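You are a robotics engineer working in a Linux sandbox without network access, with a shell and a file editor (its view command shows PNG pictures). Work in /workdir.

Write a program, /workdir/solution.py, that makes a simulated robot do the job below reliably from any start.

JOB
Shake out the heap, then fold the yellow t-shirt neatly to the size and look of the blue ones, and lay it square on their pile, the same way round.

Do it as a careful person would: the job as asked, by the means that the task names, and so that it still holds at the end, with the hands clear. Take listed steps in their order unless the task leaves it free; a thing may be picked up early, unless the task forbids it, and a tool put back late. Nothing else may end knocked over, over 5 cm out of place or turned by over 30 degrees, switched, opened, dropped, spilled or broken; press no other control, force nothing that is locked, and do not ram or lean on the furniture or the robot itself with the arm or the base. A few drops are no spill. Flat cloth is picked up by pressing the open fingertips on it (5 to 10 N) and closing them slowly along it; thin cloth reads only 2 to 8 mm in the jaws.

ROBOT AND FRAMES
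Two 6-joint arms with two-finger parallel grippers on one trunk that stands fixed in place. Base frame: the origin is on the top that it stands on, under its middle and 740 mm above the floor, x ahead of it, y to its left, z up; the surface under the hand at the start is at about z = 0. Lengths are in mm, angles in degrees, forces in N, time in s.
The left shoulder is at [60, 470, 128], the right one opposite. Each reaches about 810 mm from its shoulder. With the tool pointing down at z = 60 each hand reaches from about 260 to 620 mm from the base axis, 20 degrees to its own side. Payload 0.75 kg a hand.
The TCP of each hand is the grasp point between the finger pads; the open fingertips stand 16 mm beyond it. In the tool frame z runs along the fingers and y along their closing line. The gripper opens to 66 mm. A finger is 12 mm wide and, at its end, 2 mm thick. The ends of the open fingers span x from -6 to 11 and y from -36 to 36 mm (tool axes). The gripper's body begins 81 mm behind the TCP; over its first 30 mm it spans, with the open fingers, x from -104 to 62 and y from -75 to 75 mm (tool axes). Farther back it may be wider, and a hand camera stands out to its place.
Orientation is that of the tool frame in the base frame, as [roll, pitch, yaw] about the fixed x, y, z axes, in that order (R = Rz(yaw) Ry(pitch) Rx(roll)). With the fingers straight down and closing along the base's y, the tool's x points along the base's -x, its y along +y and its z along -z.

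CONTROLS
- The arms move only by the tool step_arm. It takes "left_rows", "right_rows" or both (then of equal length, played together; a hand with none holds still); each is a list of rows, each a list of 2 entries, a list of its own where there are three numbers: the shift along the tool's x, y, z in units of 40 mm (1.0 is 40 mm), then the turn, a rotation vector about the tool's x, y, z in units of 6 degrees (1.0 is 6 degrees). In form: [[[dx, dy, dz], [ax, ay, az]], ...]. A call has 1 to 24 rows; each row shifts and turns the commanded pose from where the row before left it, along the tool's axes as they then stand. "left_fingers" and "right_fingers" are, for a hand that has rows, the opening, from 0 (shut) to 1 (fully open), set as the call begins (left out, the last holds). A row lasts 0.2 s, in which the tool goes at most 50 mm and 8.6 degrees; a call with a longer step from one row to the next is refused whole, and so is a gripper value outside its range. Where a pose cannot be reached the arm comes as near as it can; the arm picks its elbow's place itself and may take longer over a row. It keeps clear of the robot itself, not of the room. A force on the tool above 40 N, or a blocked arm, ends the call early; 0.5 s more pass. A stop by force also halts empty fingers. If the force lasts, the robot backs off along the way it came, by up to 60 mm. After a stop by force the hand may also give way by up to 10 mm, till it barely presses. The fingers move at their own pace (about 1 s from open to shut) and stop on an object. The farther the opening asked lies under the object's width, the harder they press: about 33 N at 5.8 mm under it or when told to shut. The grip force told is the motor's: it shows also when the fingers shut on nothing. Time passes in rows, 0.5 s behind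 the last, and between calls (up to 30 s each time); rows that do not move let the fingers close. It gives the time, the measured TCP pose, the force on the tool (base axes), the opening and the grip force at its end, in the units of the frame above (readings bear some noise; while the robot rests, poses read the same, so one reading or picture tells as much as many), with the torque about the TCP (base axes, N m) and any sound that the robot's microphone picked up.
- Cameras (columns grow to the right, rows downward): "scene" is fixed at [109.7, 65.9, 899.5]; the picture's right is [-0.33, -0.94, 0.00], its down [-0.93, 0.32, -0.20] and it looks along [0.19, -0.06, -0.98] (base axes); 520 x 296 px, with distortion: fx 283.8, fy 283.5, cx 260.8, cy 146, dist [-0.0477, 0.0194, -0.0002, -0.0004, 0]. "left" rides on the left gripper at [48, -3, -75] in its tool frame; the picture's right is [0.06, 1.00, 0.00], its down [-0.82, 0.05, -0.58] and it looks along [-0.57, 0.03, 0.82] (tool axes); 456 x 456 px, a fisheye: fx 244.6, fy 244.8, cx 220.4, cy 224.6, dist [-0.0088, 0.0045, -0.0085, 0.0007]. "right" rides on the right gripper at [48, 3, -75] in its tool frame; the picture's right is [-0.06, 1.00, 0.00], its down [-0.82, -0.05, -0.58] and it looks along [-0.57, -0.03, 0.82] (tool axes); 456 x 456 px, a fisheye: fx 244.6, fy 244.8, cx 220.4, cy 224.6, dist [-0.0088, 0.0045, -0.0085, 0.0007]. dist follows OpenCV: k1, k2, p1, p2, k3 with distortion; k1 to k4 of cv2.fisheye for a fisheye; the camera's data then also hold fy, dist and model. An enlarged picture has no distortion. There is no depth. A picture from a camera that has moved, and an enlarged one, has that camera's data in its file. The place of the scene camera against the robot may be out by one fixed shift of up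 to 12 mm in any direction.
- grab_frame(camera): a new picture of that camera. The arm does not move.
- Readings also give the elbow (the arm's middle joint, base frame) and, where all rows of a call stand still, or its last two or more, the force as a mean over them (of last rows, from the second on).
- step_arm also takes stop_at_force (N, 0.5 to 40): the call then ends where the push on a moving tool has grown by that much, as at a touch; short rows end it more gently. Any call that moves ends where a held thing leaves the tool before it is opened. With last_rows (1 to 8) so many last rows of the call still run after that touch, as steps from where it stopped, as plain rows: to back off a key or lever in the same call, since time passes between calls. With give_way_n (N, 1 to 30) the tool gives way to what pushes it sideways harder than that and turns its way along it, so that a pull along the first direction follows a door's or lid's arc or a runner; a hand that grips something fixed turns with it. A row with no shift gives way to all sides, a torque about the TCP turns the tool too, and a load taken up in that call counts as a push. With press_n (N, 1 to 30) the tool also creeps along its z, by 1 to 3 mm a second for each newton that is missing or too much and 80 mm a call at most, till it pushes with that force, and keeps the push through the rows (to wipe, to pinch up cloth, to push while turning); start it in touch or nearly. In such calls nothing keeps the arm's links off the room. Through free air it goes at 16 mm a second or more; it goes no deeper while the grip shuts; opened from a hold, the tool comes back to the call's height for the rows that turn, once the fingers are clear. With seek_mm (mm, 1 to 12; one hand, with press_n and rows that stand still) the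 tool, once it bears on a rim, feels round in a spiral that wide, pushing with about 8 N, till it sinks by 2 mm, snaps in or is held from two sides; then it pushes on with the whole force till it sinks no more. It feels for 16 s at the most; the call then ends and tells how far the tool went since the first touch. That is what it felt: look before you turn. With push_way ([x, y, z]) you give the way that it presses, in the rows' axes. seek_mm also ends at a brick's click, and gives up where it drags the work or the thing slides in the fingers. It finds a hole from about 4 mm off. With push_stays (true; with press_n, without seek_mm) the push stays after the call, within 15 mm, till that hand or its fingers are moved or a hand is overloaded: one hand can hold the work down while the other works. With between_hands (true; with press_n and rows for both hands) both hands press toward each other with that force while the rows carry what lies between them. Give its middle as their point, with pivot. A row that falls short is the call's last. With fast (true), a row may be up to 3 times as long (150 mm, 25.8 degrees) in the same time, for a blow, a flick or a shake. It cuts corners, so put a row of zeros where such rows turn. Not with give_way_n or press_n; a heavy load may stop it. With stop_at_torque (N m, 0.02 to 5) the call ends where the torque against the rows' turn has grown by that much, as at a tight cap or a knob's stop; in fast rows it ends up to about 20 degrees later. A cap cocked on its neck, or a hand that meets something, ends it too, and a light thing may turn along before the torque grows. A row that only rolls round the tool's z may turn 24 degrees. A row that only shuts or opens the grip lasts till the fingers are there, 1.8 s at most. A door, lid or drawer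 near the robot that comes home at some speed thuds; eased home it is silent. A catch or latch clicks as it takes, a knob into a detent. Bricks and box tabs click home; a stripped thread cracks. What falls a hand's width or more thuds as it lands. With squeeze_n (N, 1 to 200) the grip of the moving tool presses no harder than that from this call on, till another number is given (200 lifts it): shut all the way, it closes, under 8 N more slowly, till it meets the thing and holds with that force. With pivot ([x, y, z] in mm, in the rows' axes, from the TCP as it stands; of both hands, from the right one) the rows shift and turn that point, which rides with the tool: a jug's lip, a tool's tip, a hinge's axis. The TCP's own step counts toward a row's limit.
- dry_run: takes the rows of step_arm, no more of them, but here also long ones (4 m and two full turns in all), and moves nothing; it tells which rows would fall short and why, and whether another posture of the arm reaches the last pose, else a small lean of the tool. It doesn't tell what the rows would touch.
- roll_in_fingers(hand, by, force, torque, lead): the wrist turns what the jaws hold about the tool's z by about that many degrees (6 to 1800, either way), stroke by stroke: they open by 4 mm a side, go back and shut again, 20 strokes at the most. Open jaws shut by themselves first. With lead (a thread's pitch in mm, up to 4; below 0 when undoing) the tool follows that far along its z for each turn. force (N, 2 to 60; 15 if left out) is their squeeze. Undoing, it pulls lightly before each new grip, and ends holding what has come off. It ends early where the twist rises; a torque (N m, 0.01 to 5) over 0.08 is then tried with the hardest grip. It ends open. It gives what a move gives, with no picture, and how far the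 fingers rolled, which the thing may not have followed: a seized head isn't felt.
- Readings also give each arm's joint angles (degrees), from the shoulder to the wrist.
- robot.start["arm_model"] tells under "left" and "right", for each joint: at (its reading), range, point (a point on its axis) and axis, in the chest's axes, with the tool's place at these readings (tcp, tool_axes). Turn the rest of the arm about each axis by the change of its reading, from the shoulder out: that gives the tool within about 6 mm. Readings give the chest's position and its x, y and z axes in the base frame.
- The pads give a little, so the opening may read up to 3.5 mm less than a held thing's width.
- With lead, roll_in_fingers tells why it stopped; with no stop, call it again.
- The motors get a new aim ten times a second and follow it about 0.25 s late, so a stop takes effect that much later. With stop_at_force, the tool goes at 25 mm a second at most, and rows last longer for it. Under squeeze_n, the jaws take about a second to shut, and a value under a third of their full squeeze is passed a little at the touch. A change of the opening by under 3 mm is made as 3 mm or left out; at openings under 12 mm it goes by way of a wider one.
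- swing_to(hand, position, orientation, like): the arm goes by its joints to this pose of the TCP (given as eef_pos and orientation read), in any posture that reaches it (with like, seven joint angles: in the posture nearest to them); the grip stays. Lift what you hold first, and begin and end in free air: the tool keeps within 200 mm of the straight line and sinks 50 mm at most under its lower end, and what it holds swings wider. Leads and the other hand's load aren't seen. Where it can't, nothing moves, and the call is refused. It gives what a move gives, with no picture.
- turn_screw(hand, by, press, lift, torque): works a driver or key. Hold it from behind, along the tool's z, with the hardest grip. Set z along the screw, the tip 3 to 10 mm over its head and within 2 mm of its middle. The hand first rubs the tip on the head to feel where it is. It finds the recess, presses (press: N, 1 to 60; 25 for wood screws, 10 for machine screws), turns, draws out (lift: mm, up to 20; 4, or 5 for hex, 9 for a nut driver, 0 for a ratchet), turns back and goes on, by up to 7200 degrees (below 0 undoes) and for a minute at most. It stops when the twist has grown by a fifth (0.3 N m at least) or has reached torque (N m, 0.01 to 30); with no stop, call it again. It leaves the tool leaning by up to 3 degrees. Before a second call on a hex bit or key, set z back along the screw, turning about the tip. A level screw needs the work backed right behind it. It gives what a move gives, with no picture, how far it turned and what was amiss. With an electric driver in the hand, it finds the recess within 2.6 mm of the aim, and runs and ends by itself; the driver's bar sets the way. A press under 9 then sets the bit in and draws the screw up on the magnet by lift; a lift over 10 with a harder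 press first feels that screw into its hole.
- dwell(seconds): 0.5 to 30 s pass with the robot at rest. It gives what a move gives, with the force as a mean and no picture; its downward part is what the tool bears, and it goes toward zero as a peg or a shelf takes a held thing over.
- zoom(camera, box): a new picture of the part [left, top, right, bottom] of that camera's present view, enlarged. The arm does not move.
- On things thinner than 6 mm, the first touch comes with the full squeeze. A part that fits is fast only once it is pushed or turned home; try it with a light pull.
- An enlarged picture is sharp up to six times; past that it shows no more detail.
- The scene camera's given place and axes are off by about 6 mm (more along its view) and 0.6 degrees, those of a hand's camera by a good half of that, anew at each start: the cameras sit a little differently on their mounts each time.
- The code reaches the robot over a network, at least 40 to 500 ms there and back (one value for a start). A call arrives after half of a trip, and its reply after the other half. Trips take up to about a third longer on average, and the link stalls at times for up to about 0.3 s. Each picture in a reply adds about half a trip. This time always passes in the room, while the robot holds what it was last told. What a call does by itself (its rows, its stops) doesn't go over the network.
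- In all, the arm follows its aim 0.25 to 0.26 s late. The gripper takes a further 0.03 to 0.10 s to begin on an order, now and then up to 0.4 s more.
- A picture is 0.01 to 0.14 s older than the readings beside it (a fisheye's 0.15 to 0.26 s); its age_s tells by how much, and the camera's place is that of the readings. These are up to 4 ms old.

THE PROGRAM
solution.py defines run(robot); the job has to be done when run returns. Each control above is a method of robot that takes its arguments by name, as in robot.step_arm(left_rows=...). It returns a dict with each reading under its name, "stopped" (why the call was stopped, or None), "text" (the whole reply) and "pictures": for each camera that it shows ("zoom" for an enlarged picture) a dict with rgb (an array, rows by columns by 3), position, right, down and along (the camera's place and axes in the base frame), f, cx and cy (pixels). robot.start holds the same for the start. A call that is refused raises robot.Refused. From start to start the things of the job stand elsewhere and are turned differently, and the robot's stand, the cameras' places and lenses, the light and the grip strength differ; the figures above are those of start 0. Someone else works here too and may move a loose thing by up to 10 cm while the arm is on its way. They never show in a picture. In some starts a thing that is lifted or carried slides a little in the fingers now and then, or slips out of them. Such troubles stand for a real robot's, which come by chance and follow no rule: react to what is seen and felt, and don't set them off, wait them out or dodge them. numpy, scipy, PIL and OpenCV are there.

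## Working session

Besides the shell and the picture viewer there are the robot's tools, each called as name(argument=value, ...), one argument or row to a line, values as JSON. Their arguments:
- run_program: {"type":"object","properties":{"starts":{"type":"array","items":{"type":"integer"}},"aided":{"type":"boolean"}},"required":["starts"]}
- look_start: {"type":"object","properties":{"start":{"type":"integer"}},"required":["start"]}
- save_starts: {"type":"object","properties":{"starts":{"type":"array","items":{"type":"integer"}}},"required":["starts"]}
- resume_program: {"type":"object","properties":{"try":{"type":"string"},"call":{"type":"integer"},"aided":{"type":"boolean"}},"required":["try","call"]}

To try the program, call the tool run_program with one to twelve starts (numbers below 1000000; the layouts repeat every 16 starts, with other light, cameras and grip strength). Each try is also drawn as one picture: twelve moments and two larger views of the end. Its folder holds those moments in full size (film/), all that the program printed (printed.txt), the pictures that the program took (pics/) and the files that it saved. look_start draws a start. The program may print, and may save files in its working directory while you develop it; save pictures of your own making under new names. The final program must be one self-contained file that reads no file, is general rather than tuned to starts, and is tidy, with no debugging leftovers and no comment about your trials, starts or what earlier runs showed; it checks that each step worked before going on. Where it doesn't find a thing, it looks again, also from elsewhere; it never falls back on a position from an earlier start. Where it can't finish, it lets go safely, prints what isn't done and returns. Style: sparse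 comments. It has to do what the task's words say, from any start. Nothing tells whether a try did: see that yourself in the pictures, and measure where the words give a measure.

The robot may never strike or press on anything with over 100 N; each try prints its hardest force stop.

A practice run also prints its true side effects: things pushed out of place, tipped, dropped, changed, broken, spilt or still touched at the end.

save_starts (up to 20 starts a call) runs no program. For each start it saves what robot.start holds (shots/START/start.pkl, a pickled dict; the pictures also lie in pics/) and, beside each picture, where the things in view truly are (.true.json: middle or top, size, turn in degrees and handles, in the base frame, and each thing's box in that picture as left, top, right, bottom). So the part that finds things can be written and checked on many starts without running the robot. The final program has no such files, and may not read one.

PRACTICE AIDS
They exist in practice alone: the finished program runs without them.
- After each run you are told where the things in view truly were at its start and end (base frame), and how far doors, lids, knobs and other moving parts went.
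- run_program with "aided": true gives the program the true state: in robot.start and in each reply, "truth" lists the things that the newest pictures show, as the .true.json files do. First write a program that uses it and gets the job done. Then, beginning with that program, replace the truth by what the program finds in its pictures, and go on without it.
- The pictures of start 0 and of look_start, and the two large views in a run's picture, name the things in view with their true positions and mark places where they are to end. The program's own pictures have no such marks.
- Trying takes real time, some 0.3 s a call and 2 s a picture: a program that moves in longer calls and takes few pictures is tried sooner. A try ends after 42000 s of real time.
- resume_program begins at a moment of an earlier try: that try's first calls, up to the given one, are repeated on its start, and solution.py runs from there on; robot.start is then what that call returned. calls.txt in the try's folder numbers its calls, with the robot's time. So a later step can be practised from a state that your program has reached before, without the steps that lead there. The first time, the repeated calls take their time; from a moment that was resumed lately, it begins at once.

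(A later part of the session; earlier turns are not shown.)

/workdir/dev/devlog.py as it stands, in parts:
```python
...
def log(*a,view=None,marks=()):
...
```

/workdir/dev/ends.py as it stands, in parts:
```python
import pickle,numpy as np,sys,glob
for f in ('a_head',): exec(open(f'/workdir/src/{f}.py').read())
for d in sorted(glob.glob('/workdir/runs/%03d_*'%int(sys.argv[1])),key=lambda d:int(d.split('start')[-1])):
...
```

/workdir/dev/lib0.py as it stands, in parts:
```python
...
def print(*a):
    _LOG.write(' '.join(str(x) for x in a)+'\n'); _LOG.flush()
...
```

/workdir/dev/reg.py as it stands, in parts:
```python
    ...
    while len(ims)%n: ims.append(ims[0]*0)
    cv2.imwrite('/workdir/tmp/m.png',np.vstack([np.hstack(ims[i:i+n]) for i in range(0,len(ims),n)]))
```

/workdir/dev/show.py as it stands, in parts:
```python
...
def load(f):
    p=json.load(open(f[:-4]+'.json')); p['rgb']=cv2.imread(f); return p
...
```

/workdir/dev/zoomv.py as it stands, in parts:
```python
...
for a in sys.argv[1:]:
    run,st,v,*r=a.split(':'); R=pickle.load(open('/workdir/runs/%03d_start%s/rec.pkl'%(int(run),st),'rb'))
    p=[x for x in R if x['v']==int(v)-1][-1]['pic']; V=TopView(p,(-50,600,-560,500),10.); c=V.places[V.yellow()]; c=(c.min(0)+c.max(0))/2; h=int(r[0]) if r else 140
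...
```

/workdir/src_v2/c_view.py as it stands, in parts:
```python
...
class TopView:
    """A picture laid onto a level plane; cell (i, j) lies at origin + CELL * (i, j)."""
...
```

```bash
cd /workdir && python3 - <<'E'
import re,glob
for run in (30,32):
  for d in sorted(glob.glob('runs/%03d_*'%run),key=lambda d:int(d.split('start')[-1])):
    L=[l for l in open(d+'/log.txt').read().split('\n')]
    for i,l in enumerate(L):
        if '> lie' in l and 'True False' in l and '> lay' not in L[i+2] and 'sight left' in L[i+3] and 'sight right' in L[i+4]:
            print('==',d,l[:50]); 
            for k in L[i+2:i+12]:
                if 'sight' in k: k=re.sub(r'(\d\.\d)\d+',r'\1',k)
                print('   ',k[:130])
                if ' 5r P' in k: break
E
```

```text
== runs/030_start0 <v14> lie [224.  33. 271.   3.  81.] 0.974 True Fa
      [54 t=118.7 +2] 11r  L[454 153  45] F[ 1 -1  3] w29.4 g0.0 R[ 371 -150   48] F[1 2 3] w30.2 g0.0 
    <v15> sight left [448. 161.] [0. 0.] 0.9 [-10.    0.    0.5]
    <v16> sight right [ 384. -163.] [2. 4.] 0.9 [-12.   -4.    1.9]
      [57 t=120.4 +8] 2r  L[438 163  15] F[ 6 -5  2] w29.4 g0.0 R[ 367 -168   21] F[1 2 2] w30.2 g0.1 
      [58 t=121.9 +27] 4r P L[438 163  15] F[2 0 9] w29.4 g0.1 R[ 369 -166   18] F[-1  0 11] w30.2 g0.6 
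      [59 t=123.6 +36] 5r P L[431 154  16] F[-4  4  3] w1.7 g33.0 R[ 359 -169   18] F[6 5 6] w2.5 g33.4 
== runs/030_start1 <v14> lie [229.  31. 272.   3.  84.] 0.978 True Fa
      [55 t=112.0 +2] 12r  L[466 155  48] F[ 0 -1  3] w29.6 g0.0 R[ 380 -144   50] F[2 0 3] w29.5 g0.0 
    <v15> sight left [452. 157.] [ 0. -2.] 0.9 [-4.   8.   2.9]
    <v16> sight right [ 389. -165.] [-2.  0.] 0.9 [-10.    6.    3.7]
      [58 t=113.2 +12] 2r  L[449 169  18] F[ 7 -5  3] w29.5 g0.0 R[ 378 -155   25] F[1 1 2] w29.5 g0.1 
      [59 t=114.5 +32] 4r P L[450 168  18] F[ 4 -2  9] w29.5 g0.1 R[ 380 -154   19] F[-1 -1 12] w29.8 g1.1 
      [60 t=116.1 +36] 5r P L[444 161  18] F[0 1 5] w1.1 g33.3 R[ 371 -158   20] F[6 5 6] w2.5 g33.2 
== runs/030_start2 <v23> lie [216.  36. 273.   2.  77.] 0.96 True Fal
      [85 t=163.2 +2] 11r  L[432 148  48] F[1 0 3] w29.7 g0.1 R[ 355 -142   49] F[1 2 2] w30.0 g0.1 
    <v24> sight left [439. 171.] [-4. -4.] 0.9 [-22. -14.   3.]
    <v25> sight right [ 384. -156.] [-4.  0.] 0.9 [-30.   -2.    3.4]
      [88 t=164.3 +6] 2r  L[419 159  18] F[ 6 -5  3] w29.8 g0.3 R[ 357 -156   24] F[1 2 2] w30.0 g0.0 
      [89 t=165.7 +17] 4r P L[421 158  18] F[ 2 -3 10] w29.7 g0.1 R[ 358 -155   19] F[ 0  1 12] w30.4 g0.9 
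      [90 t=167.3 +28] 5r P L[416 153  18] F[0 3 6] w2.2 g19.8 R[ 348 -158   19] F[5 4 6] w2.1 g20.0 
== runs/030_start4 <v14> lie [233.  24. 270.   3.  86.] 0.96 True Fal
      [51 t=124.6 +2] 12r  L[486 145  47] F[ 2 -1  3] w29.6 g0.0 R[ 390 -163   50] F[1 1 2] w29.4 g0.0 
    <v15> sight left [463. 152.] [2. 8.] 0.9 [6.  0.  2.6]
    <v16> sight right [ 390. -175.] [ 4. -2.] 0.9 [ 0.  -4.   3.5]
      [54 t=126.8 +6] 2r  L[468 143  18] F[ 6 -5  6] w29.4 g0.0 R[ 384 -174   25] F[0 1 1] w29.4 g0.1 
      [55 t=128.4 +22] 4r P L[469 143  18] F[ 4 -4  8] w29.4 g0.1 R[ 385 -173   19] F[ 0  0 12] w29.8 g1.0 
      [56 t=130.2 +41] 5r P L[463 135  18] F[ 5 -2  6] w2.9 g23.9 R[ 376 -177   19] F[6 3 6] w2.1 g24.3 
== runs/030_start5 <v14> lie [240.  25. 270.   4.  86.] 0.976 True Fa
      [53 t=127.2 +2] 12r  L[480 134  46] F[-1  2  1] w29.7 g0.1 R[ 393 -152   51] F[1 0 2] w30.4 g0.2 
    <v15> sight left [465. 146.] [-2.  2.] 0.9 [-4.  -4.   2.6]
    <v16> sight right [ 396. -175.] [2. 0.] 0.9 [-2.   8.   3.2]
      [56 t=129.2 +7] 2r  L[465 141  18] F[ 7 -4  5] w29.7 g0.0 R[ 390 -163   25] F[0 1 2] w30.4 g0.0 
      [57 t=130.8 +20] 4r P L[465 140  18] F[ 6 -2  8] w29.7 g0.1 R[ 390 -162   17] F[ 0  1 10] w30.4 g0.9 
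      [58 t=132.5 +31] 5r P L[458 132  18] F[1 1 5] w0.0 g16.5 R[ 382 -165   18] F[6 3 6] w2.0 g20.8 
== runs/030_start5 <v17> lie [244.  22. 272.   4.  86.] 0.982 True Fa
      [62 t=142.3 +2] 12r  L[476 123  52] F[1 0 2] w30.0 g0.0 R[ 398 -147   52] F[1 1 2] w30.0 g0.0 
    <v18> sight left [463. 145.] [2. 0.] 0.9 [-2.  -6.   2.4]
    <v19> sight right [ 406. -173.] [-2.  0.] 0.9 [-4.   8.   2.2]
      [65 t=144.2 +7] 2r  L[457 139  18] F[ 7 -6  2] w30.0 g0.0 R[ 400 -161   28] F[0 2 3] w30.0 g0.1 
      [66 t=145.8 +24] 4r P L[458 138  18] F[ 4 -4  7] w30.0 g0.1 R[ 401 -160   17] F[1 1 5] w30.4 g0.5 
      [67 t=147.2 +23] 3r P L[458 138  18] F[ 3 -3  9] w30.0 g0.0 R[ 401 -160   17] F[1 2 9] w30.4 g0.5 
      [68 t=148.9 +33] 5r P L[452 132  18] F[-1  4  5] w2.3 g21.3 R[ 392 -164   18] F[6 5 6] w2.3 g21.3 
== runs/030_start6 <v22> lie [215.  34. 273.   2.  69.] 0.976 True Fa
      [82 t=182.4 +2] 11r  L[432 157  46] F[2 0 3] w29.2 g0.0 R[ 372 -155   50] F[1 1 2] w29.8 g0.0 
    <v23> sight left [436. 165.] [-4. -4.] 0.9 [-24.   0.   2.]
    <v24> sight right [ 384. -158.] [ 6. -2.] 0.9 [-14.  -12.    3.1]
      [85 t=184.0 +6] 2r  L[415 171  16] F[ 7 -5  2] w29.2 g0.1 R[ 362 -166   23] F[2 2 2] w29.8 g0.0 
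      [86 t=185.4 +22] 4r P L[416 170  16] F[ 5 -2 10] w29.4 g0.2 R[ 363 -165   19] F[ 0  0 12] w30.1 g0.8 
      [87 t=187.1 +32] 5r P L[409 161  17] F[0 3 6] w0.0 g23.5 R[ 354 -168   19] F[6 3 6] w1.9 g33.5 
== runs/030_start6 <v25> lie [217.  34. 274. 363.  66.] 0.982 True Fa
      [91 t=196.0 +2] 11r  L[426 153  52] F[ 1 -1  3] w30.0 g0.1 R[ 364 -147   54] F[1 1 2] w29.8 g0.1 
    <v26> sight left [433. 164.] [ 0. -2.] 0.9 [-20.    4.    0.9]
    <v27> sight right [ 385. -156.] [-2.  0.] 0.9 [-20. -10.   3.]
      [94 t=197.6 +4] 2r  L[408 168  17] F[ 5 -7 -1] w30.0 g0.1 R[ 363 -161   29] F[0 2 2] w29.8 g0.1 
      [95 t=199.0 +19] 4r P L[411 166  16] F[ 3 -3  7] w30.0 g0.2 R[ 363 -161   19] F[0 1 7] w30.0 g0.5 
      [96 t=200.2 +19] 3r P L[411 166  16] F[ 3 -3 10] w30.0 g0.1 R[ 364 -160   19] F[1 1 8] w30.1 g0.1 
      [97 t=201.9 +18] 5r P L[408 163  16] F[2 2 6] w1.9 g32.7 R[ 356 -164   19] F[6 3 7] w2.1 g33.0 
== runs/030_start7 <v14> lie [233.  27. 270.   6.  85.] 0.974 True Fa
      [55 t=114.5 +2] 12r  L[484 153  46] F[2 0 3] w29.9 g0.0 R[ 390 -143   48] F[1 1 2] w29.2 g0.1 
    <v15> sight left [463. 148.] [-2.  2.] 0.9 [ 4. 10.  3.]
    <v16> sight right [ 389. -174.] [-4.  0.] 0.9 [ 2. 14.  2.]
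      [58 t=116.1 +9] 2r  L[469 156  19] F[ 6 -4  5] w29.9 g0.2 R[ 393 -157   24] F[1 1 2] w29.2 g0.1 
      [59 t=117.5 +30] 4r P L[470 155  18] F[ 5 -3  8] w29.9 g0.1 R[ 394 -157   16] F[-2 -1  9] w29.6 g1.0 
      [60 t=119.2 +32] 5r P L[464 147  19] F[2 0 6] w2.0 g27.8 R[ 386 -160   17] F[6 5 5] w2.0 g28.3 
== runs/030_start8 <v22> lie [244.  69. 265.   5.  92.] 0.967 True Fa
      [82 t=169.6 +2] 12r  L[498 142  46] F[ 1 -1  3] w29.9 g0.0 R[ 364 -139   50] F[1 0 2] w29.9 g0.0 
    <v23> sight left [484. 172.] [10. 10.] 0.9 [  0.  -18.    3.2]
    <v24> sight right [ 383. -144.] [ 2. -2.] 0.9 [-22.  -10.    5.2]
      [86 t=170.9 +7] 2r  L[479 148  20] F[ 8 -5  6] w29.8 g0.0 R[ 357 -149   26] F[0 1 2] w29.9 g0.0 
      [87 t=172.3 +18] 4r P L[479 148  20] F[ 8 -4  8] w29.8 g0.1 R[ 359 -147   20] F[-1  1 12] w29.9 g0.4 
      [88 t=173.9 +23] 5r P L[470 139  19] F[ 5 -3  5] w0.0 g24.3 R[ 351 -150   20] F[6 5 6] w2.4 g30.9 
== runs/030_start8 <v25> lie [245.  66. 266.   6.  88.] 0.974 True Fa
      [92 t=181.8 +2] 12r  L[478 121  55] F[ 2 -1  2] w29.9 g0.0 R[ 359 -131   52] F[0 0 2] w29.2 g0.1 
    <v26> sight left [478. 166.] [2. 2.] 0.9 [-10.  -28.    3.5]
    <v27> sight right [ 386. -145.] [0. 0.] 0.9 [-24.   -8.    4.8]
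      [95 t=183.0 +6] 2r  L[462 134  20] F[ 8 -8  1] w29.9 g0.1 R[ 359 -153   24] F[3 4 1] w29.2 g0.1 
      [96 t=184.3 +23] 4r P L[464 133  20] F[ 6 -4  8] w29.9 g0.0 R[ 360 -151   21] F[0 0 8] w29.4 g0.0 
      [97 t=185.9 +26] 5r P L[461 129  19] F[ 8 -3  6] w2.6 g31.3 R[ 352 -153   20] F[5 6 5] w2.2 g31.3 
== runs/030_start9 <v14> lie [230.  25. 272.   3.  80.] 0.978 True Fa
      [54 t=115.6 +2] 12r  L[473 145  46] F[1 0 3] w29.7 g0.2 R[ 399 -175   51] F[0 0 3] w30.1 g0.0 
    <v15> sight left [449. 154.] [2. 2.] 0.9 [6.  0.  3.3]
    <v16> sight right [ 393. -168.] [ 2. -4.] 0.9 [  6.  -24.    2.3]
      [57 t=117.2 +8] 2r  L[454 152  18] F[ 7 -4  6] w29.5 g0.0 R[ 394 -184   23] F[0 1 2] w30.1 g0.2 
      [58 t=118.6 +30] 4r P L[455 151  18] F[ 4 -3  8] w29.5 g0.0 R[ 396 -183   19] F[ 0  1 12] w30.4 g1.2 
      [59 t=120.3 +38] 5r P L[447 142  18] F[-4  5  2] w2.0 g25.9 R[ 386 -187   18] F[5 4 5] w1.8 g25.9 
== runs/030_start10 <v14> lie [239.  36. 267.   5.  89.] 0.962 True Fa
      [52 t=115.9 +3] 12r  L[491 131  48] F[ 1 -1  2] w29.9 g0.0 R[ 388 -147   47] F[1 0 4] w29.9 g0.0 
    <v15> sight left [475. 146.] [8. 4.] 0.9 [ 0.  -4.   3.6]
    <v16> sight right [ 389. -172.] [2. 0.] 0.9 [-2.   8.   2.7]
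      [55 t=117.6 +11] 2r  L[469 139  20] F[ 8 -6  4] w29.8 g0.0 R[ 381 -162   18] F[2 2 1] w29.9 g0.0 
      [56 t=119.1 +33] 4r P L[469 139  20] F[ 6 -4  9] w29.8 g0.0 R[ 382 -161   17] F[ 1  1 12] w30.3 g1.5 
      [57 t=120.8 +29] 5r P L[461 129  20] F[3 0 4] w0.0 g26.0 R[ 374 -164   18] F[5 4 6] w2.0 g32.6 
== runs/030_start10 <v17> lie [242.  33. 267.   6.  87.] 0.972 True Fa
      [61 t=129.4 +3] 12r  L[476 119  52] F[ 1 -1  2] w29.9 g0.1 R[ 386 -148   53] F[1 1 1] w29.9 g0.1 
    <v18> sight left [472. 143.] [0. 0.] 0.9 [-8.  -8.   3.9]
    <v19> sight right [ 391. -174.] [0. 0.] 0.9 [-4.   8.   1.8]
      [64 t=131.3 +6] 2r  L[462 132  20] F[ 7 -7  4] w29.9 g0.1 R[ 385 -162   29] F[0 2 2] w29.9 g0.0 
      [65 t=132.8 +17] 4r P L[462 132  20] F[ 4 -5  8] w29.9 g0.1 R[ 385 -162   18] F[-1  0  5] w30.1 g0.3 
      [66 t=134.1 +14] 3r P L[463 131  20] F[ 4 -4  8] w29.9 g0.0 R[ 385 -162   17] F[0 2 9] w30.3 g0.1 
      [67 t=135.8 +43] 5r P L[462 129  20] F[ 6 -3  7] w3.1 g32.3 R[ 377 -164   18] F[6 4 5] w2.0 g32.9 
== runs/030_start11 <v14> lie [237.  32. 270. 364.  79.] 0.969 True Fa
      [51 t=122.9 +2] 12r  L[481 142  46] F[ 1 -2  3] w29.4 g0.1 R[ 387 -162   44] F[1 0 2] w29.4 g0.1 
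    <v15> sight left [468. 158.] [4. 2.] 0.9 [-2.  -8.   1.9]
    <v16> sight right [ 393. -169.] [2. 0.] 0.9 [-8.  -8.   1.9]
      [54 t=125.1 +9] 2r  L[463 148  17] F[ 7 -5  5] w29.3 g0.1 R[ 380 -172   21] F[-1  1  3] w29.4 g0.0 
      [55 t=126.7 +36] 4r P L[464 148  16] F[ 6 -4  8] w29.4 g0.1 R[ 382 -171   18] F[ 0 -1 12] w29.8 g0.5 
      [56 t=128.6 +39] 5r P L[458 140  17] F[4 0 5] w0.0 g15.3 R[ 373 -175   18] F[5 3 6] w2.4 g22.1 
== runs/030_start11 <v17> lie [241.  28. 271.   4.  77.] 0.977 True Fa
      [60 t=138.2 +3] 12r  L[472 128  52] F[1 0 3] w30.0 g0.1 R[ 382 -158   55] F[0 0 2] w29.4 g0.1 
    <v18> sight left [466. 150.] [2. 0.] 0.9 [ -6.  -10.    1.1]
    <v19> sight right [ 396. -170.] [ 0. -2.] 0.9 [-10.   -8.    1.9]
      [63 t=140.4 +8] 2r  L[457 140  17] F[ 9 -7  0] w30.0 g0.0 R[ 382 -175   28] F[0 0 1] w29.4 g0.1 
      [64 t=142.0 +28] 4r P L[458 138  16] F[ 5 -5  8] w30.1 g0.2 R[ 382 -175   18] F[-1  0  7] w29.5 g0.8 
      [65 t=143.4 +25] 3r P L[458 138  16] F[ 5 -4  9] w30.1 g0.5 R[ 383 -174   18] F[-3 -1  9] w29.5 g0.4 
      [66 t=145.2 +34] 5r P L[452 131  17] F[2 0 6] w2.2 g21.9 R[ 374 -177   18] F[5 3 6] w2.2 g22.1 
== runs/032_start16 <v38> lie [225.   0. 272.  -1.  83.] 0.958 True Fa
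      [130 t=248.3 +2] 12r  L[460 122  46] F[-2  1  2] w40.2 g0.1 R[ 385 -170   56] F[1 1 2] w39.8 g0.1 
    <v39> sight left [439. 133.] [-0.1  3.9] 0.9 [ 6.  -1.5  0.6]
    <v40> sight right [ 383. -191.] [-2.  0.] 0.9 [-1.9 -3.2  2.1]
      [133 t=249.7 +4] 2r  L[448 132  16] F[ 6 -4  3] w39.8 g0.0 R[ 384 -192   28] F[2 2 1] w39.8 g0.2 
      [134 t=251.1 +13] 4r P L[448 132  16] F[ 4 -3  8] w39.8 g0.1 R[ 384 -192   22] F[1 1 3] w39.8 g0.1 
      [135 t=252.3 +15] 3r P L[448 132  16] F[ 4 -4  6] w39.8 g0.1 R[ 384 -192   19] F[0 0 6] w39.8 g0.1 
      [136 t=253.8 +22] 5r P L[437 115  14] F[0 1 2] w0.0 g22.3 R[ 369 -195   18] F[6 4 5] w2.3 g29.2 
== runs/032_start16 <v41> lie [224.  -2. 271.   0.  79.] 0.962 True Fa
      [140 t=263.0 +2] 12r  L[460 113  49] F[1 0 3] w40.2 g0.0 R[ 374 -177   53] F[2 0 2] w39.4 g0.0 
    <v42> sight left [438. 129.] [0. 0.] 0.9 [ 6.2 -5.5  0.6]
    <v43> sight right [ 376. -196.] [ 1.9 -0.0] 0.9 [ 0.1 -3.2  2.1]
      [143 t=264.4 +3] 2r  L[445 124  16] F[ 7 -6  2] w39.8 g0.1 R[ 374 -198   28] F[0 0 2] w39.4 g0.1 
      [144 t=265.8 +11] 4r P L[445 124  16] F[ 2 -1  6] w39.8 g0.1 R[ 373 -199   20] F[0 1 3] w39.4 g0.0 
      [145 t=266.9 +14] 3r P L[445 124  16] F[ 4 -4  5] w39.8 g0.0 R[ 374 -199   19] F[1 0 9] w38.6 g0.1 
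      [146 t=268.5 +22] 5r P L[436 111  14] F[-1  2  4] w2.0 g28.7 R[ 359 -201   17] F[6 3 5] w2.3 g28.4 
== runs/032_start17 <v23> lie [218. -14. 269.   3.  83.] 0.971 True Fa
      [92 t=200.1 +2] 12r  L[429  92  50] F[0 1 2] w39.3 g0.1 R[ 346 -196   53] F[0 0 2] w39.9 g0.0 
    <v24> sight left [436. 110.] [ 4.0  -1.8] 0.9 [-23.3  -9.8   2.8]
    <v25> sight right [ 368. -212.] [ 2.1 -5.9] 0.9 [-26.2  -7.3   3.4]
      [95 t=202.3 +3] 2r  L[412 105  19] F[ 6 -4  6] w39.1 g0.0 R[ 340 -211   29] F[0 1 2] w39.9 g0.1 
      [96 t=203.9 +10] 4r P L[412 105  19] F[ 5 -4  7] w39.1 g0.1 R[ 340 -211   22] F[0 2 4] w39.9 g0.0 
      [97 t=205.3 +10] 3r P L[412 105  19] F[ 5 -4  5] w39.3 g0.1 R[ 340 -211   20] F[1 0 8] w39.5 g0.1 
      [98 t=207.1 +20] 5r P L[399  90  19] F[-2  3  6] w0.0 g18.0 R[ 325 -214   19] F[6 4 5] w2.5 g24.0 
== runs/032_start17 <v26> lie [219. -16. 270.   3.  82.] 0.975 True Fa
      [102 t=216.4 +3] 12r  L[422  85  50] F[ 1 -1  2] w39.9 g0.0 R[ 338 -194   53] F[0 1 3] w39.5 g0.1 
    <v27> sight left [434. 105.] [ 2.0 -1.9] 0.9 [-27.4  -7.9   2.8]
    <v28> sight right [ 368. -213.] [-0.0  1.9] 0.9 [-28.3  -1.4   3.4]
      [105 t=218.6 +6] 2r  L[406  99  19] F[ 6 -6  2] w39.9 g0.1 R[ 340 -213   28] F[0 1 2] w39.5 g0.0 
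      [106 t=220.2 +22] 4r P L[406  99  19] F[ 3 -2  8] w39.9 g0.0 R[ 339 -214   22] F[1 1 2] w39.5 g0.0 
      [107 t=221.6 +18] 3r P L[406  99  19] F[ 4 -5  6] w39.9 g0.0 R[ 339 -214   20] F[ 1  1 10] w38.9 g0.1 
      [108 t=223.4 +27] 5r P L[396  87  18] F[-4  7  5] w0.0 g18.6 R[ 324 -216   19] F[6 3 5] w2.3 g24.3 
== runs/032_start17 <v68> lie [220. -18. 268. 361.  84.] 0.964 True Fa
      [273 t=621.3 +2] 13r  L[436  87  45] F[ 1 -1  2] w39.3 g0.0 R[ 334 -201   56] F[1 1 3] w39.3 g0.0 
    <v69> sight left [441. 104.] [ 6.0 -1.6] 0.9 [-21.2  -9.9   2.7]
    <v70> sight right [ 362. -218.] [-7.7 -4.4] 0.9 [-32.3  -7.8   5.3]
      [276 t=623.5 +4] 2r  L[421  99  19] F[ 7 -5  6] w39.3 g0.1 R[ 338 -218   32] F[1 1 3] w39.3 g0.1 
      [277 t=625.1 +10] 4r P L[421  99  19] F[ 7 -5  5] w39.3 g0.0 R[ 337 -218   26] F[1 0 2] w39.3 g0.0 
      [278 t=626.5 +8] 3r P L[421  99  19] F[ 6 -4  6] w39.3 g0.0 R[ 337 -218   22] F[1 1 2] w39.3 g0.0 
      [279 t=627.9 +9] 3r P L[421  99  19] F[ 6 -5  5] w39.3 g0.0 R[ 337 -219   20] F[0 1 8] w38.9 g0.0 
      [280 t=629.6 +17] 5r P L[408  88  18] F[0 2 4] w2.1 g24.0 R[ 322 -221   18] F[5 3 5] w2.3 g24.2 
== runs/032_start18 <v42> lie [242.   8. 270.   2.  86.] 0.947 True Fa
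      [170 t=336.2 +2] 12r  L[468 138  48] F[ 1 -1  3] w39.8 g0.2 R[ 374 -151   55] F[1 2 3] w39.6 g0.2 
    <v43> sight left [464. 141.] [ 8. -6.] 0.9 [-12.2   4.5   3. ]
    <v44> sight right [ 394. -187.] [-4.  0.] 0.9 [-25.7  12.3   4.5]
      [173 t=337.5 +3] 2r  L[446 154  19] F[ 8 -5  2] w39.6 g0.1 R[ 371 -173   26] F[4 3 0] w39.6 g0.0 
      [174 t=338.8 +7] 4r P L[446 154  19] F[ 6 -4  6] w39.6 g0.0 R[ 370 -174   21] F[2 3 1] w39.6 g0.1 
      [175 t=340.0 +6] 3r P L[446 154  19] F[ 5 -3  6] w39.6 g0.1 R[ 371 -173   20] F[0 1 8] w38.9 g0.1 
      [176 t=341.5 +13] 5r P L[438 144  17] F[ 3 -1  5] w1.2 g25.2 R[ 356 -176   19] F[7 4 5] w2.4 g25.5 
== runs/032_start24 <v31> lie [230.  14. 267.   4.  86.] 0.954 True Fa
      [128 t=293.7 +2] 12r  L[478 115  46] F[ 1 -1  3] w39.7 g0.1 R[ 380 -166   58] F[2 1 3] w39.4 g0.0 
    <v32> sight left [456. 132.] [-2.1 -1.7] 0.9 [ 7.  -9.   3.4]
    <v33> sight right [ 368. -190.] [5.9  0.4] 0.9 [6.5 0.1 6.3]
      [131 t=295.6 +5] 2r  L[467 124  20] F[ 6 -6  7] w39.7 g0.0 R[ 368 -190   25] F[ 6  5 -2] w39.4 g0.1 
      [132 t=297.2 +15] 4r P L[467 124  20] F[ 7 -5  6] w39.7 g0.1 R[ 368 -190   21] F[3 3 1] w39.4 g0.1 
      [133 t=298.5 +11] 3r P L[467 124  20] F[ 8 -5  7] w39.7 g0.2 R[ 368 -190   21] F[2 1 8] w38.9 g0.0 
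      [134 t=300.2 +15] 5r P L[459 115  20] F[ 7 -3  5] w2.3 g32.8 R[ 354 -190   20] F[6 4 5] w2.3 g33.0 
```

```bash
cd /workdir && cat > dev/zat.py <<'E'
import sys,pickle,glob,cv2,numpy as np
for f in ('a_head','c_view'): exec(open(f'/workdir/src/{f}.py').read())
CELL=0.5
# usage: zat.py run:start:v:x:y[:half] ...   enlarged top views around a place
ims=[]
for a in sys.argv[1:]:
    run,st,v,x,y,*r=a.split(':'); R=pickle.load(open('/workdir/runs/%03d_start%s/rec.pkl'%(int(run),st),'rb'))
    p=[q for q in R if q['v']==int(v)-1][-1]['pic']; c=(int(x),int(y)); h=int(r[0]) if r else 90
    im=TopView(p,(c[0]-h,c[0]+h,c[1]-h,c[1]+h),4.).rgb[::-1,::-1,::-1]; im=cv2.resize(im,(330,330),interpolation=cv2.INTER_AREA); cv2.circle(im,(165,165),3,(255,0,0),-1); cv2.putText(im,a,(3,15),0,.5,(0,0,255),1,cv2.LINE_AA); ims.append(im)
n=min(6,len(ims))
while len(ims)%n: ims.append(np.zeros_like(ims[0]))
cv2.imwrite('/workdir/tmp/m.png',np.vstack([np.hstack(ims[i:i+n]) for i in range(0,len(ims),n)]))
E
python3 dev/zat.py 30:5:14:465:146 30:5:17:465:146 30:6:22:436:165 30:6:25:436:165 30:8:22:484:172 30:8:25:484:172 30:10:14:475:146 30:10:17:475:146 30:11:14:468:158 30:11:17:468:158 32:16:38:439:133 32:16:41:439:133 32:17:23:436:110 32:17:26:436:110 32:17:29:436:110 30:1:14:452:157 30:0:14:448:161 30:7:14:463:148
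```

```text
(no output)
```

View /workdir/tmp/m.png

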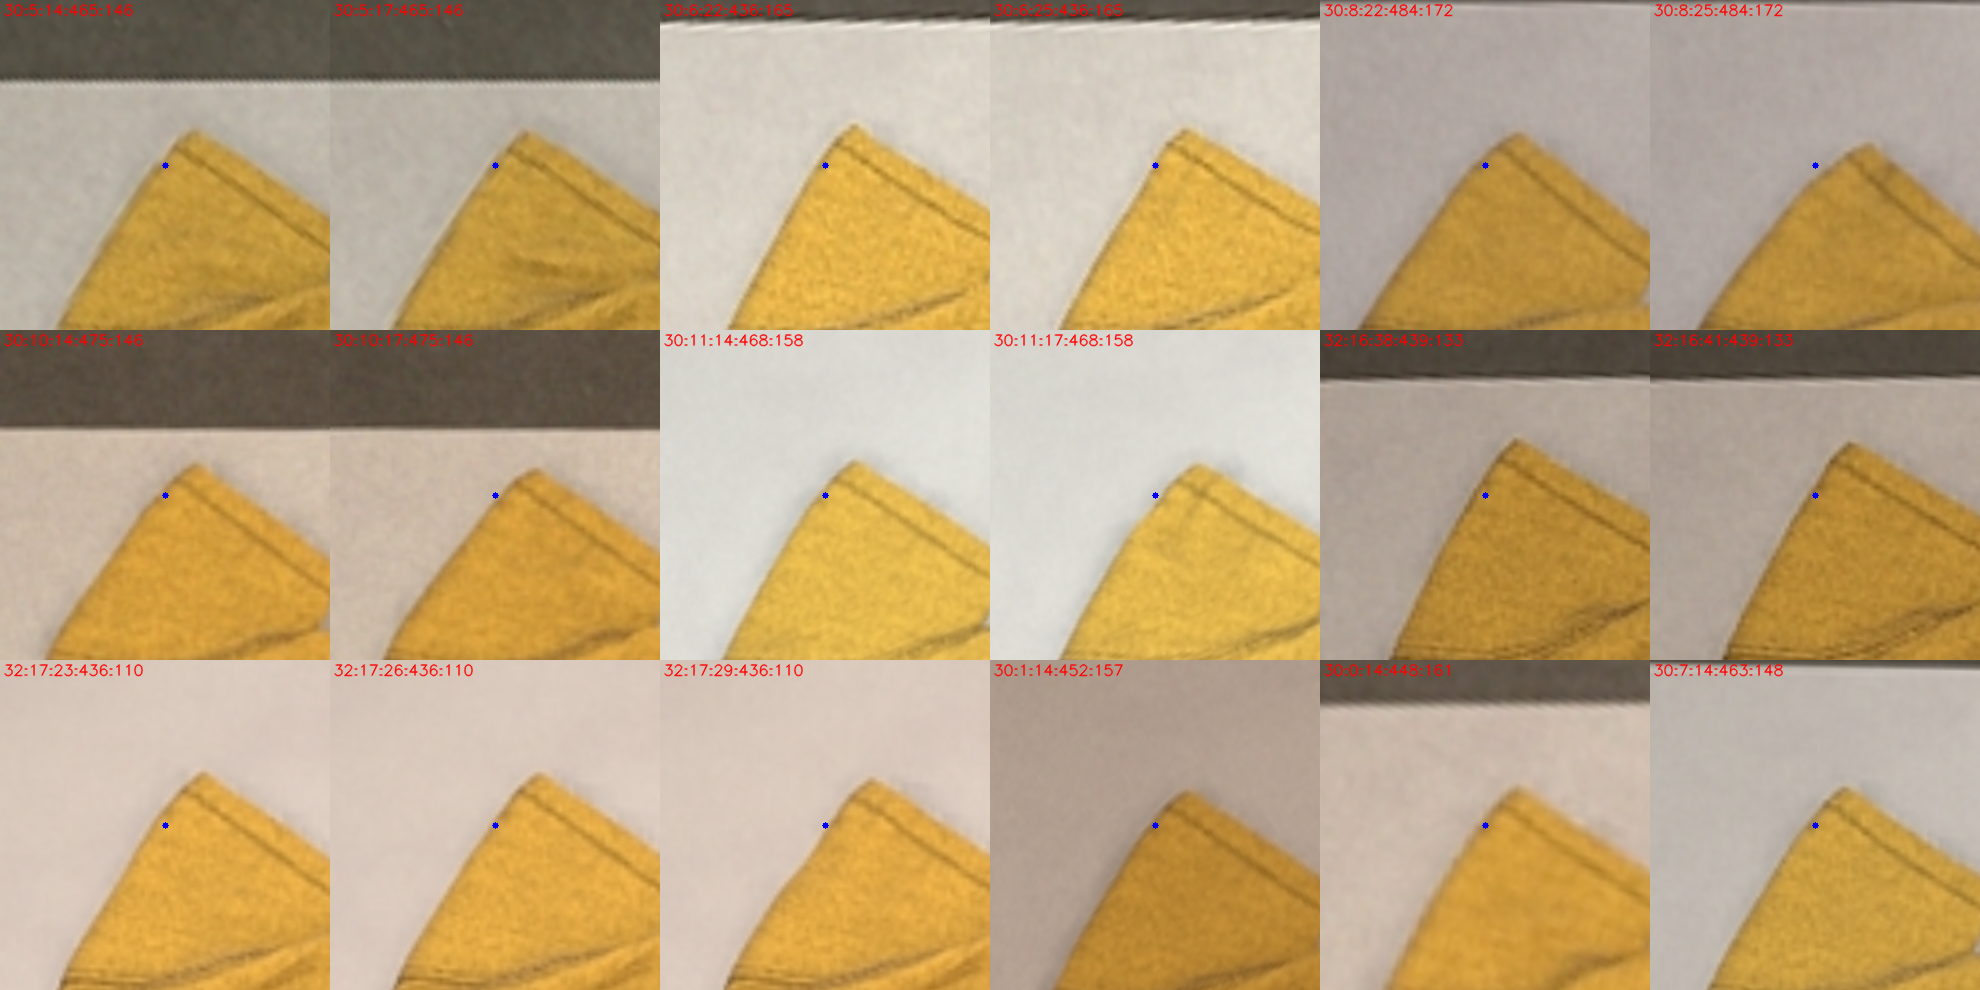

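```bash
cd /workdir && python3 dev/vs.py 30 3,5 'lie|lay|pile|half' 230 : r; grep -l "has been moved" runs/*/printed.txt runs/*/log.txt; sed -n '/v17> lie/,/v21> lie/p' runs/030_start3/log.txt | cut -c1-200; sed -n '/v23> half/,/v28> half/p' runs/030_start5/log.txt | cut -c1-200
```

```text
(1856, 1969, 3)
<v17> lie [252.  69. 267.  -3. 137.] 0.963 True True
    truth {'own_corners': [[109, -151, 9], [417, -165, 6], [523, 169, -8], [235, 177, 11]], 'neck': [281, 265, 2], 'lies_open': 0.9, 'top_z': 22, 'corners': [[523, 169, -8], [161, 244, 2], [103, -148,
<v18> lay {'left': array([358.8418843 , 236.05160053]), 'right': array([ 309.05186851, -137.61396429])} 377
  [78 t=168.2 +2] 11r  L[370 210  54] F[ 1 -1  3] w39.5 g0.0 R[ 336 -138   48] F[0 0 3] w39.7 g0.2 
<v19> sight left [359. 236.] [-2. -8.] 0.953 [16.  -6.   3.9]
<v20> sight right [ 309. -138.] [-2.  2.] 0.965 [ 24.  -16.    0.2]
  [81 t=169.9 +3] 2r  L[374 235  28] F[ 0 -1  3] w39.5 g0.0 R[ 331 -155   22] F[0 2 1] w39.7 g0.1 
  [82 t=171.3 +18] 4r P L[374 235  19] F[ 0 -1  6] w39.5 g0.1 R[ 333 -153   17] F[-1  0 11] w39.7 g0.1 
  [83 t=172.6 +21] 3r P L[375 235  19] F[-1  0  8] w39.7 g0.6 R[ 333 -153   17] F[-2  0  8] w39.7 g0.0 
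  [84 t=179.1 +109] 5r P L[376 234  19] F[ 0 -1  8] w4.0 g6.8 R[ 333 -153   17] F[0 1 8] w3.6 g6.0 
  [85 t=182.4 +39] 13r  L[502 247 439] F[ 4 -3  4] w3.6 g6.2 R[ 512 -147  403] F[8 6 3] w2.7 g4.1 
  [86 t=187.0 +44] 19r  L[169 253  27] F[ 3 -4 -2] w3.6 g6.2 R[ 203 -150   22] F[ 3  6 -2] w2.7 g4.0 
  [87 t=188.3 +6] 2r  L[168 253  27] F[ 3 -3 -1] w22.6 g0.0 R[ 202 -150   21] F[ 2  6 -2] w22.6 g0.1 
  [88 t=189.6 +6] 3r  L[137 259  70] F[ 0  1 -4] w22.6 g0.1 R[ 174 -153   64] F[ 1 -1 -3] w22.6 g0.0 
  [89 t=192.3 +2] 10r  L[285 502 182] F[-4 -2 -4] w22.6 g0.1 R[ 291 -515  219] F[-3  1 -3] w22.6 g0.1 
<v21> lie [242.  76. 274.   0.  82.] 0.93 False False
<v23> half 221 [194, 175] 2.6 -83
    truth {'own_corners': [[256, 208, 6], [234, 181, 12], [289, 156, 9], [215, 115, 15]], 'neck': [234, 207, 2], 'lies_open': 0.27, 'top_z': 44, 'corners': [[333, 11, 16], [321, 203, 8], [136, 188, 14
<v24> pile [ 335. -347.] -5 0.98 0.68 [([330.0, -344.0, 31.0], -5.0), ([320.0, -343.0, 10.0], -7.0)]
push 90 162 22
  [88 t=189.2 +3] 16r  R[ 336 -472  115] F[1 0 2] w65.7 g0.0 
  [90 t=191.1 +1] 4r  R[ 342 -448   25] F[ 0 -5  9] w65.0 g0.1 
  [91 t=193.5 +4] 8r  R[ 358 -267   18] F[-6 -3  1] w65.3 g0.1 
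  [92 t=195.1 +1] 4r  R[ 368 -296  144] F[ 0  0 -3] w65.7 g0.0 
  [93 t=198.6 +2] 14r  R[ 270 -487  223] F[4 1 1] w65.7 g0.1 
<v25> pile [ 436. -154.] -38 0.979 1.0 [([429.0, -156.0, 31.0], -37.0), ([424.0, -155.0, 10.0], -41.0)]
push 180 192 42
  [95 t=202.3 +2] 11r  R[ 570 -218  112] F[2 0 2] w65.7 g0.1 
  [97 t=204.6 +2] 5r  R[ 547 -200   16] F[-13  -5   1] w65.7 g0.1 
  [98 t=207.6 +29] 11r  R[366 -50  19] F[-3 -3  1] w65.7 g0.0 
  [99 t=209.2 +4] 4r  R[395 -49 141] F[7 8 1] w65.7 g0.1 
  [100 t=212.1 +2] 11r  R[ 269 -485  225] F[3 0 2] w65.7 g0.1 
<v26> pile [ 252. -106.] 1 0.974 1.0 [([247.0, -106.0, 31.0], 1.0), ([240.0, -107.0, 10.0], -3.0)]
push 270 48 0
  [102 t=216.3 +3] 14r  R[246  36 113] F[ -4 -12  -3] w65.7 g0.1 
  [104 t=218.6 +18] 5r  R[240  17  24] F[-2 -6  4] w65.7 g0.0 
  [105 t=219.9 +35] 3r  R[243 -37  22] F[ 3 11  8] w65.3 g0.1 
  [106 t=221.5 +25] 4r  R[249 -10 140] F[ 0  0 -2] w65.7 g0.0 
  [107 t=224.5 +2] 11r  R[ 265 -488  220] F[-1  1 -3] w65.7 g0.1 
<v27> pile [ 258. -163.] 5 0.976 1.0 [([252.0, -163.0, 31.0], 7.0), ([243.0, -169.0, 10.0], 3.0)]
<v28> half 222 [195, 175] 1.2 -89
```

View /workdir/tmp/m.png

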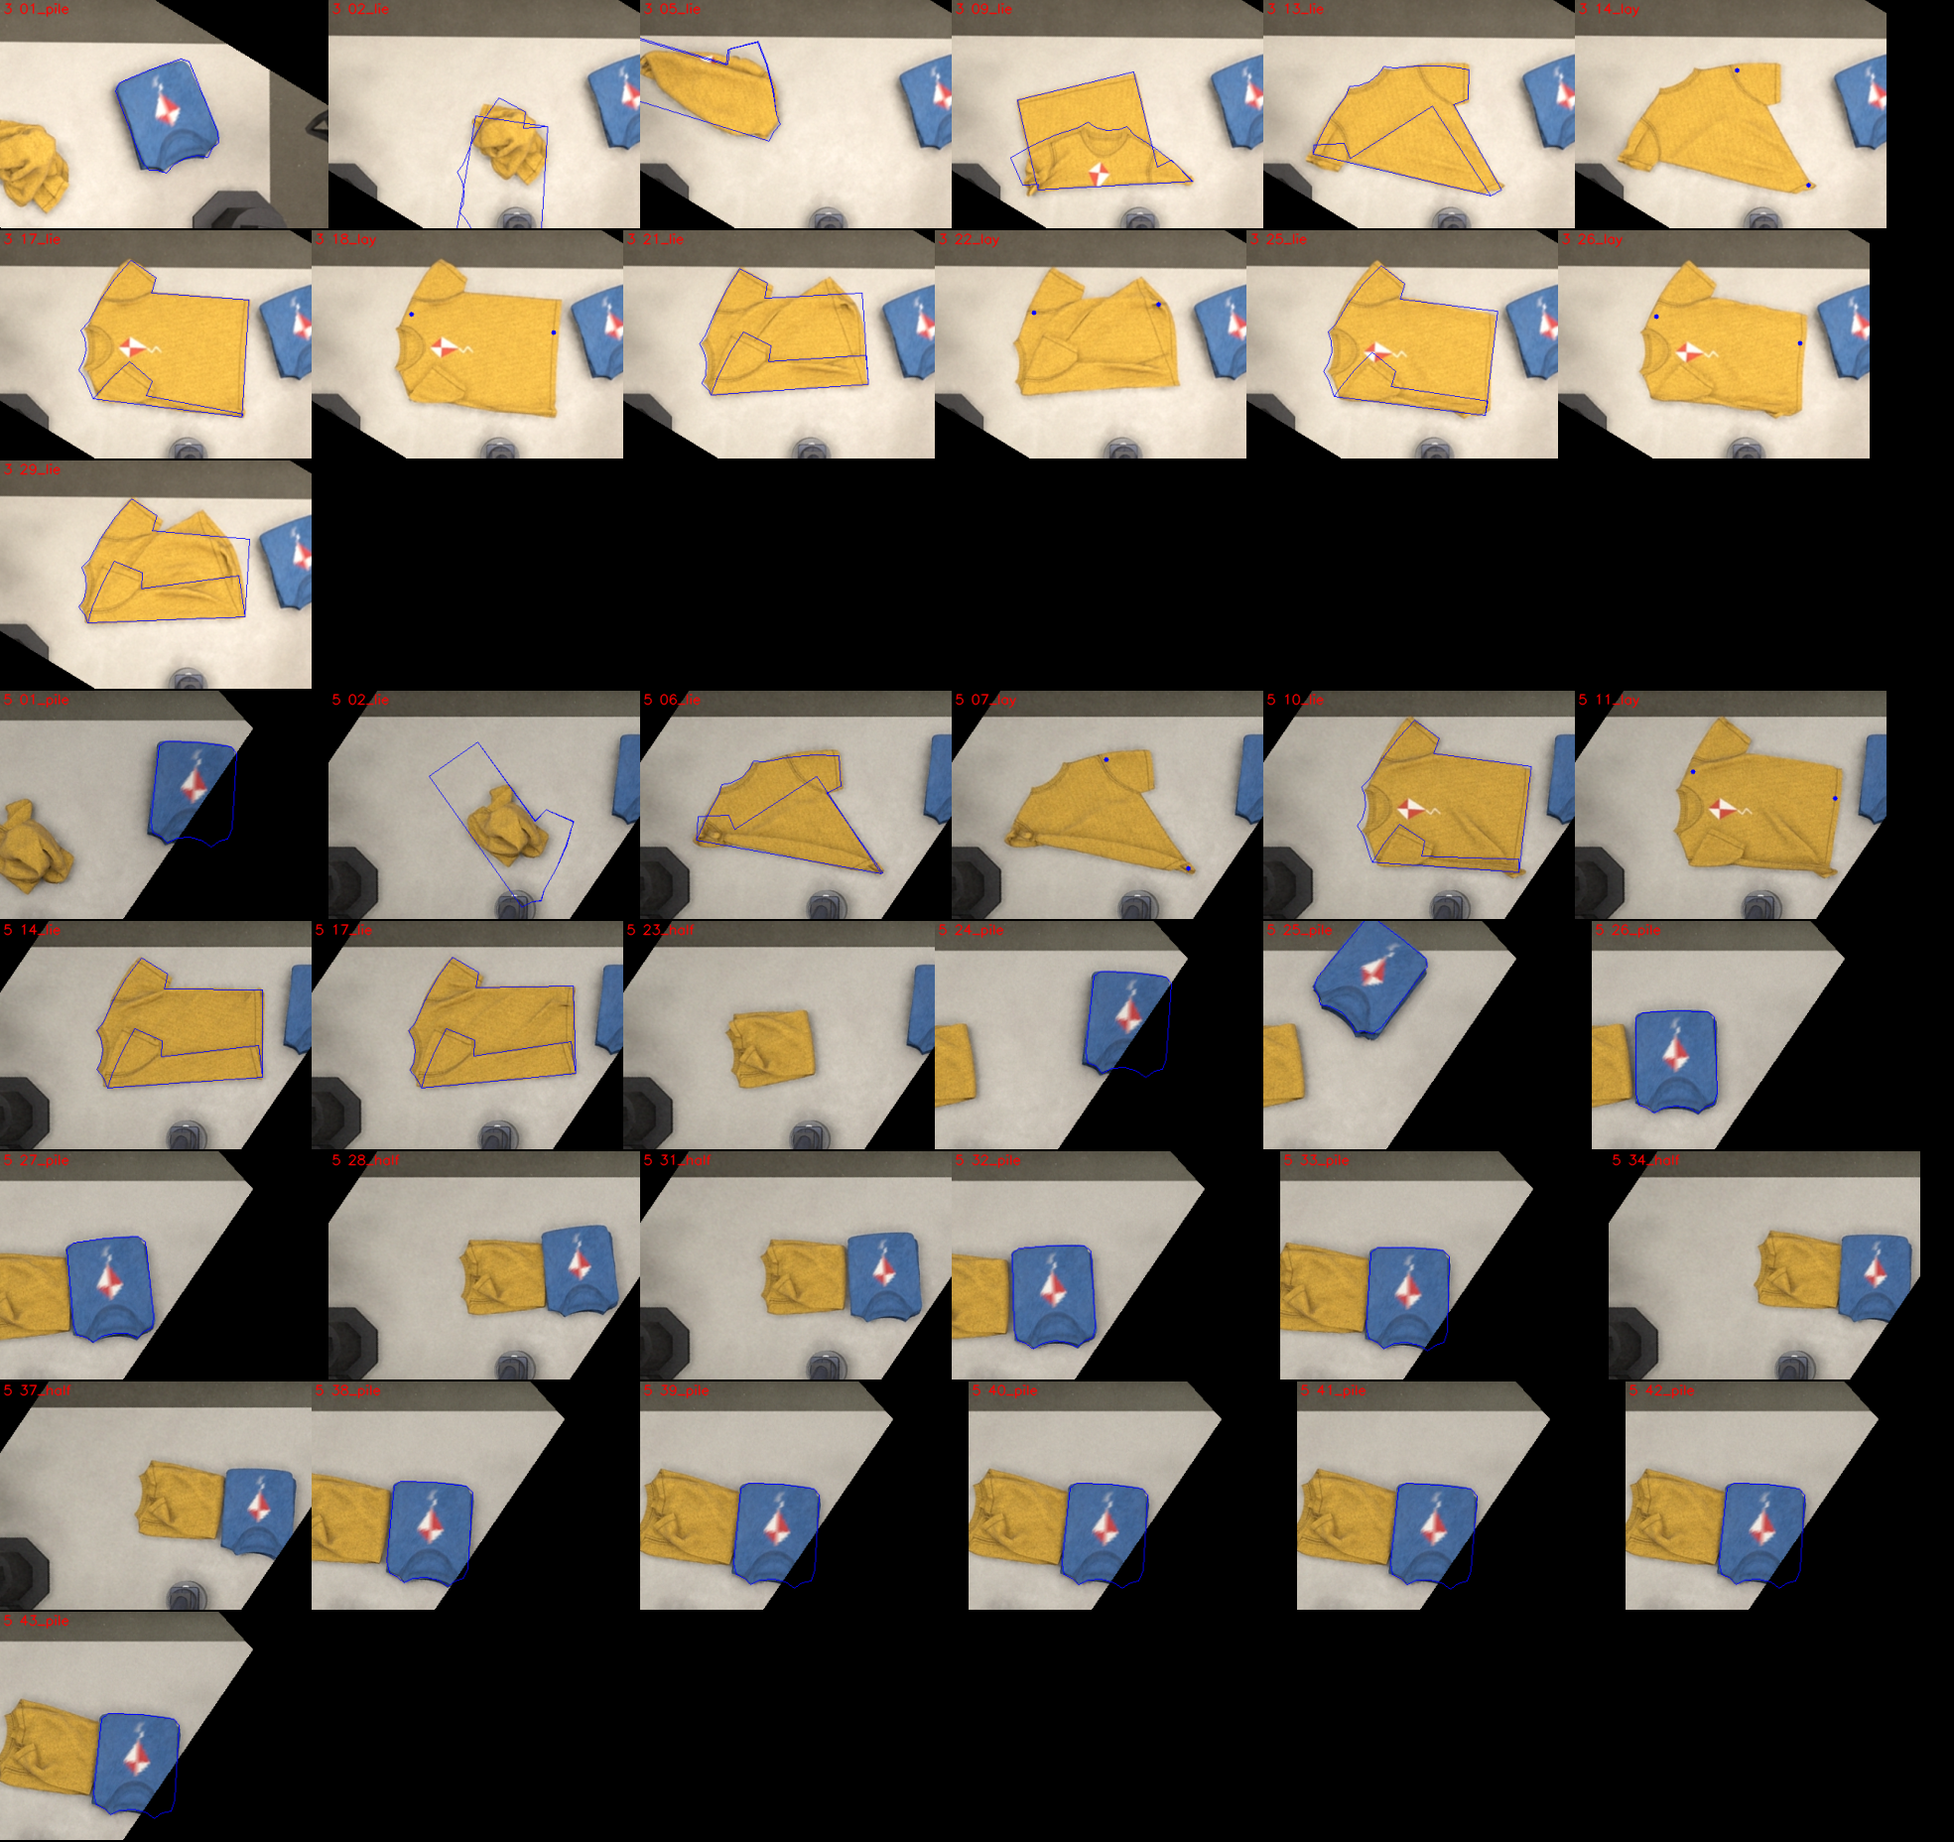

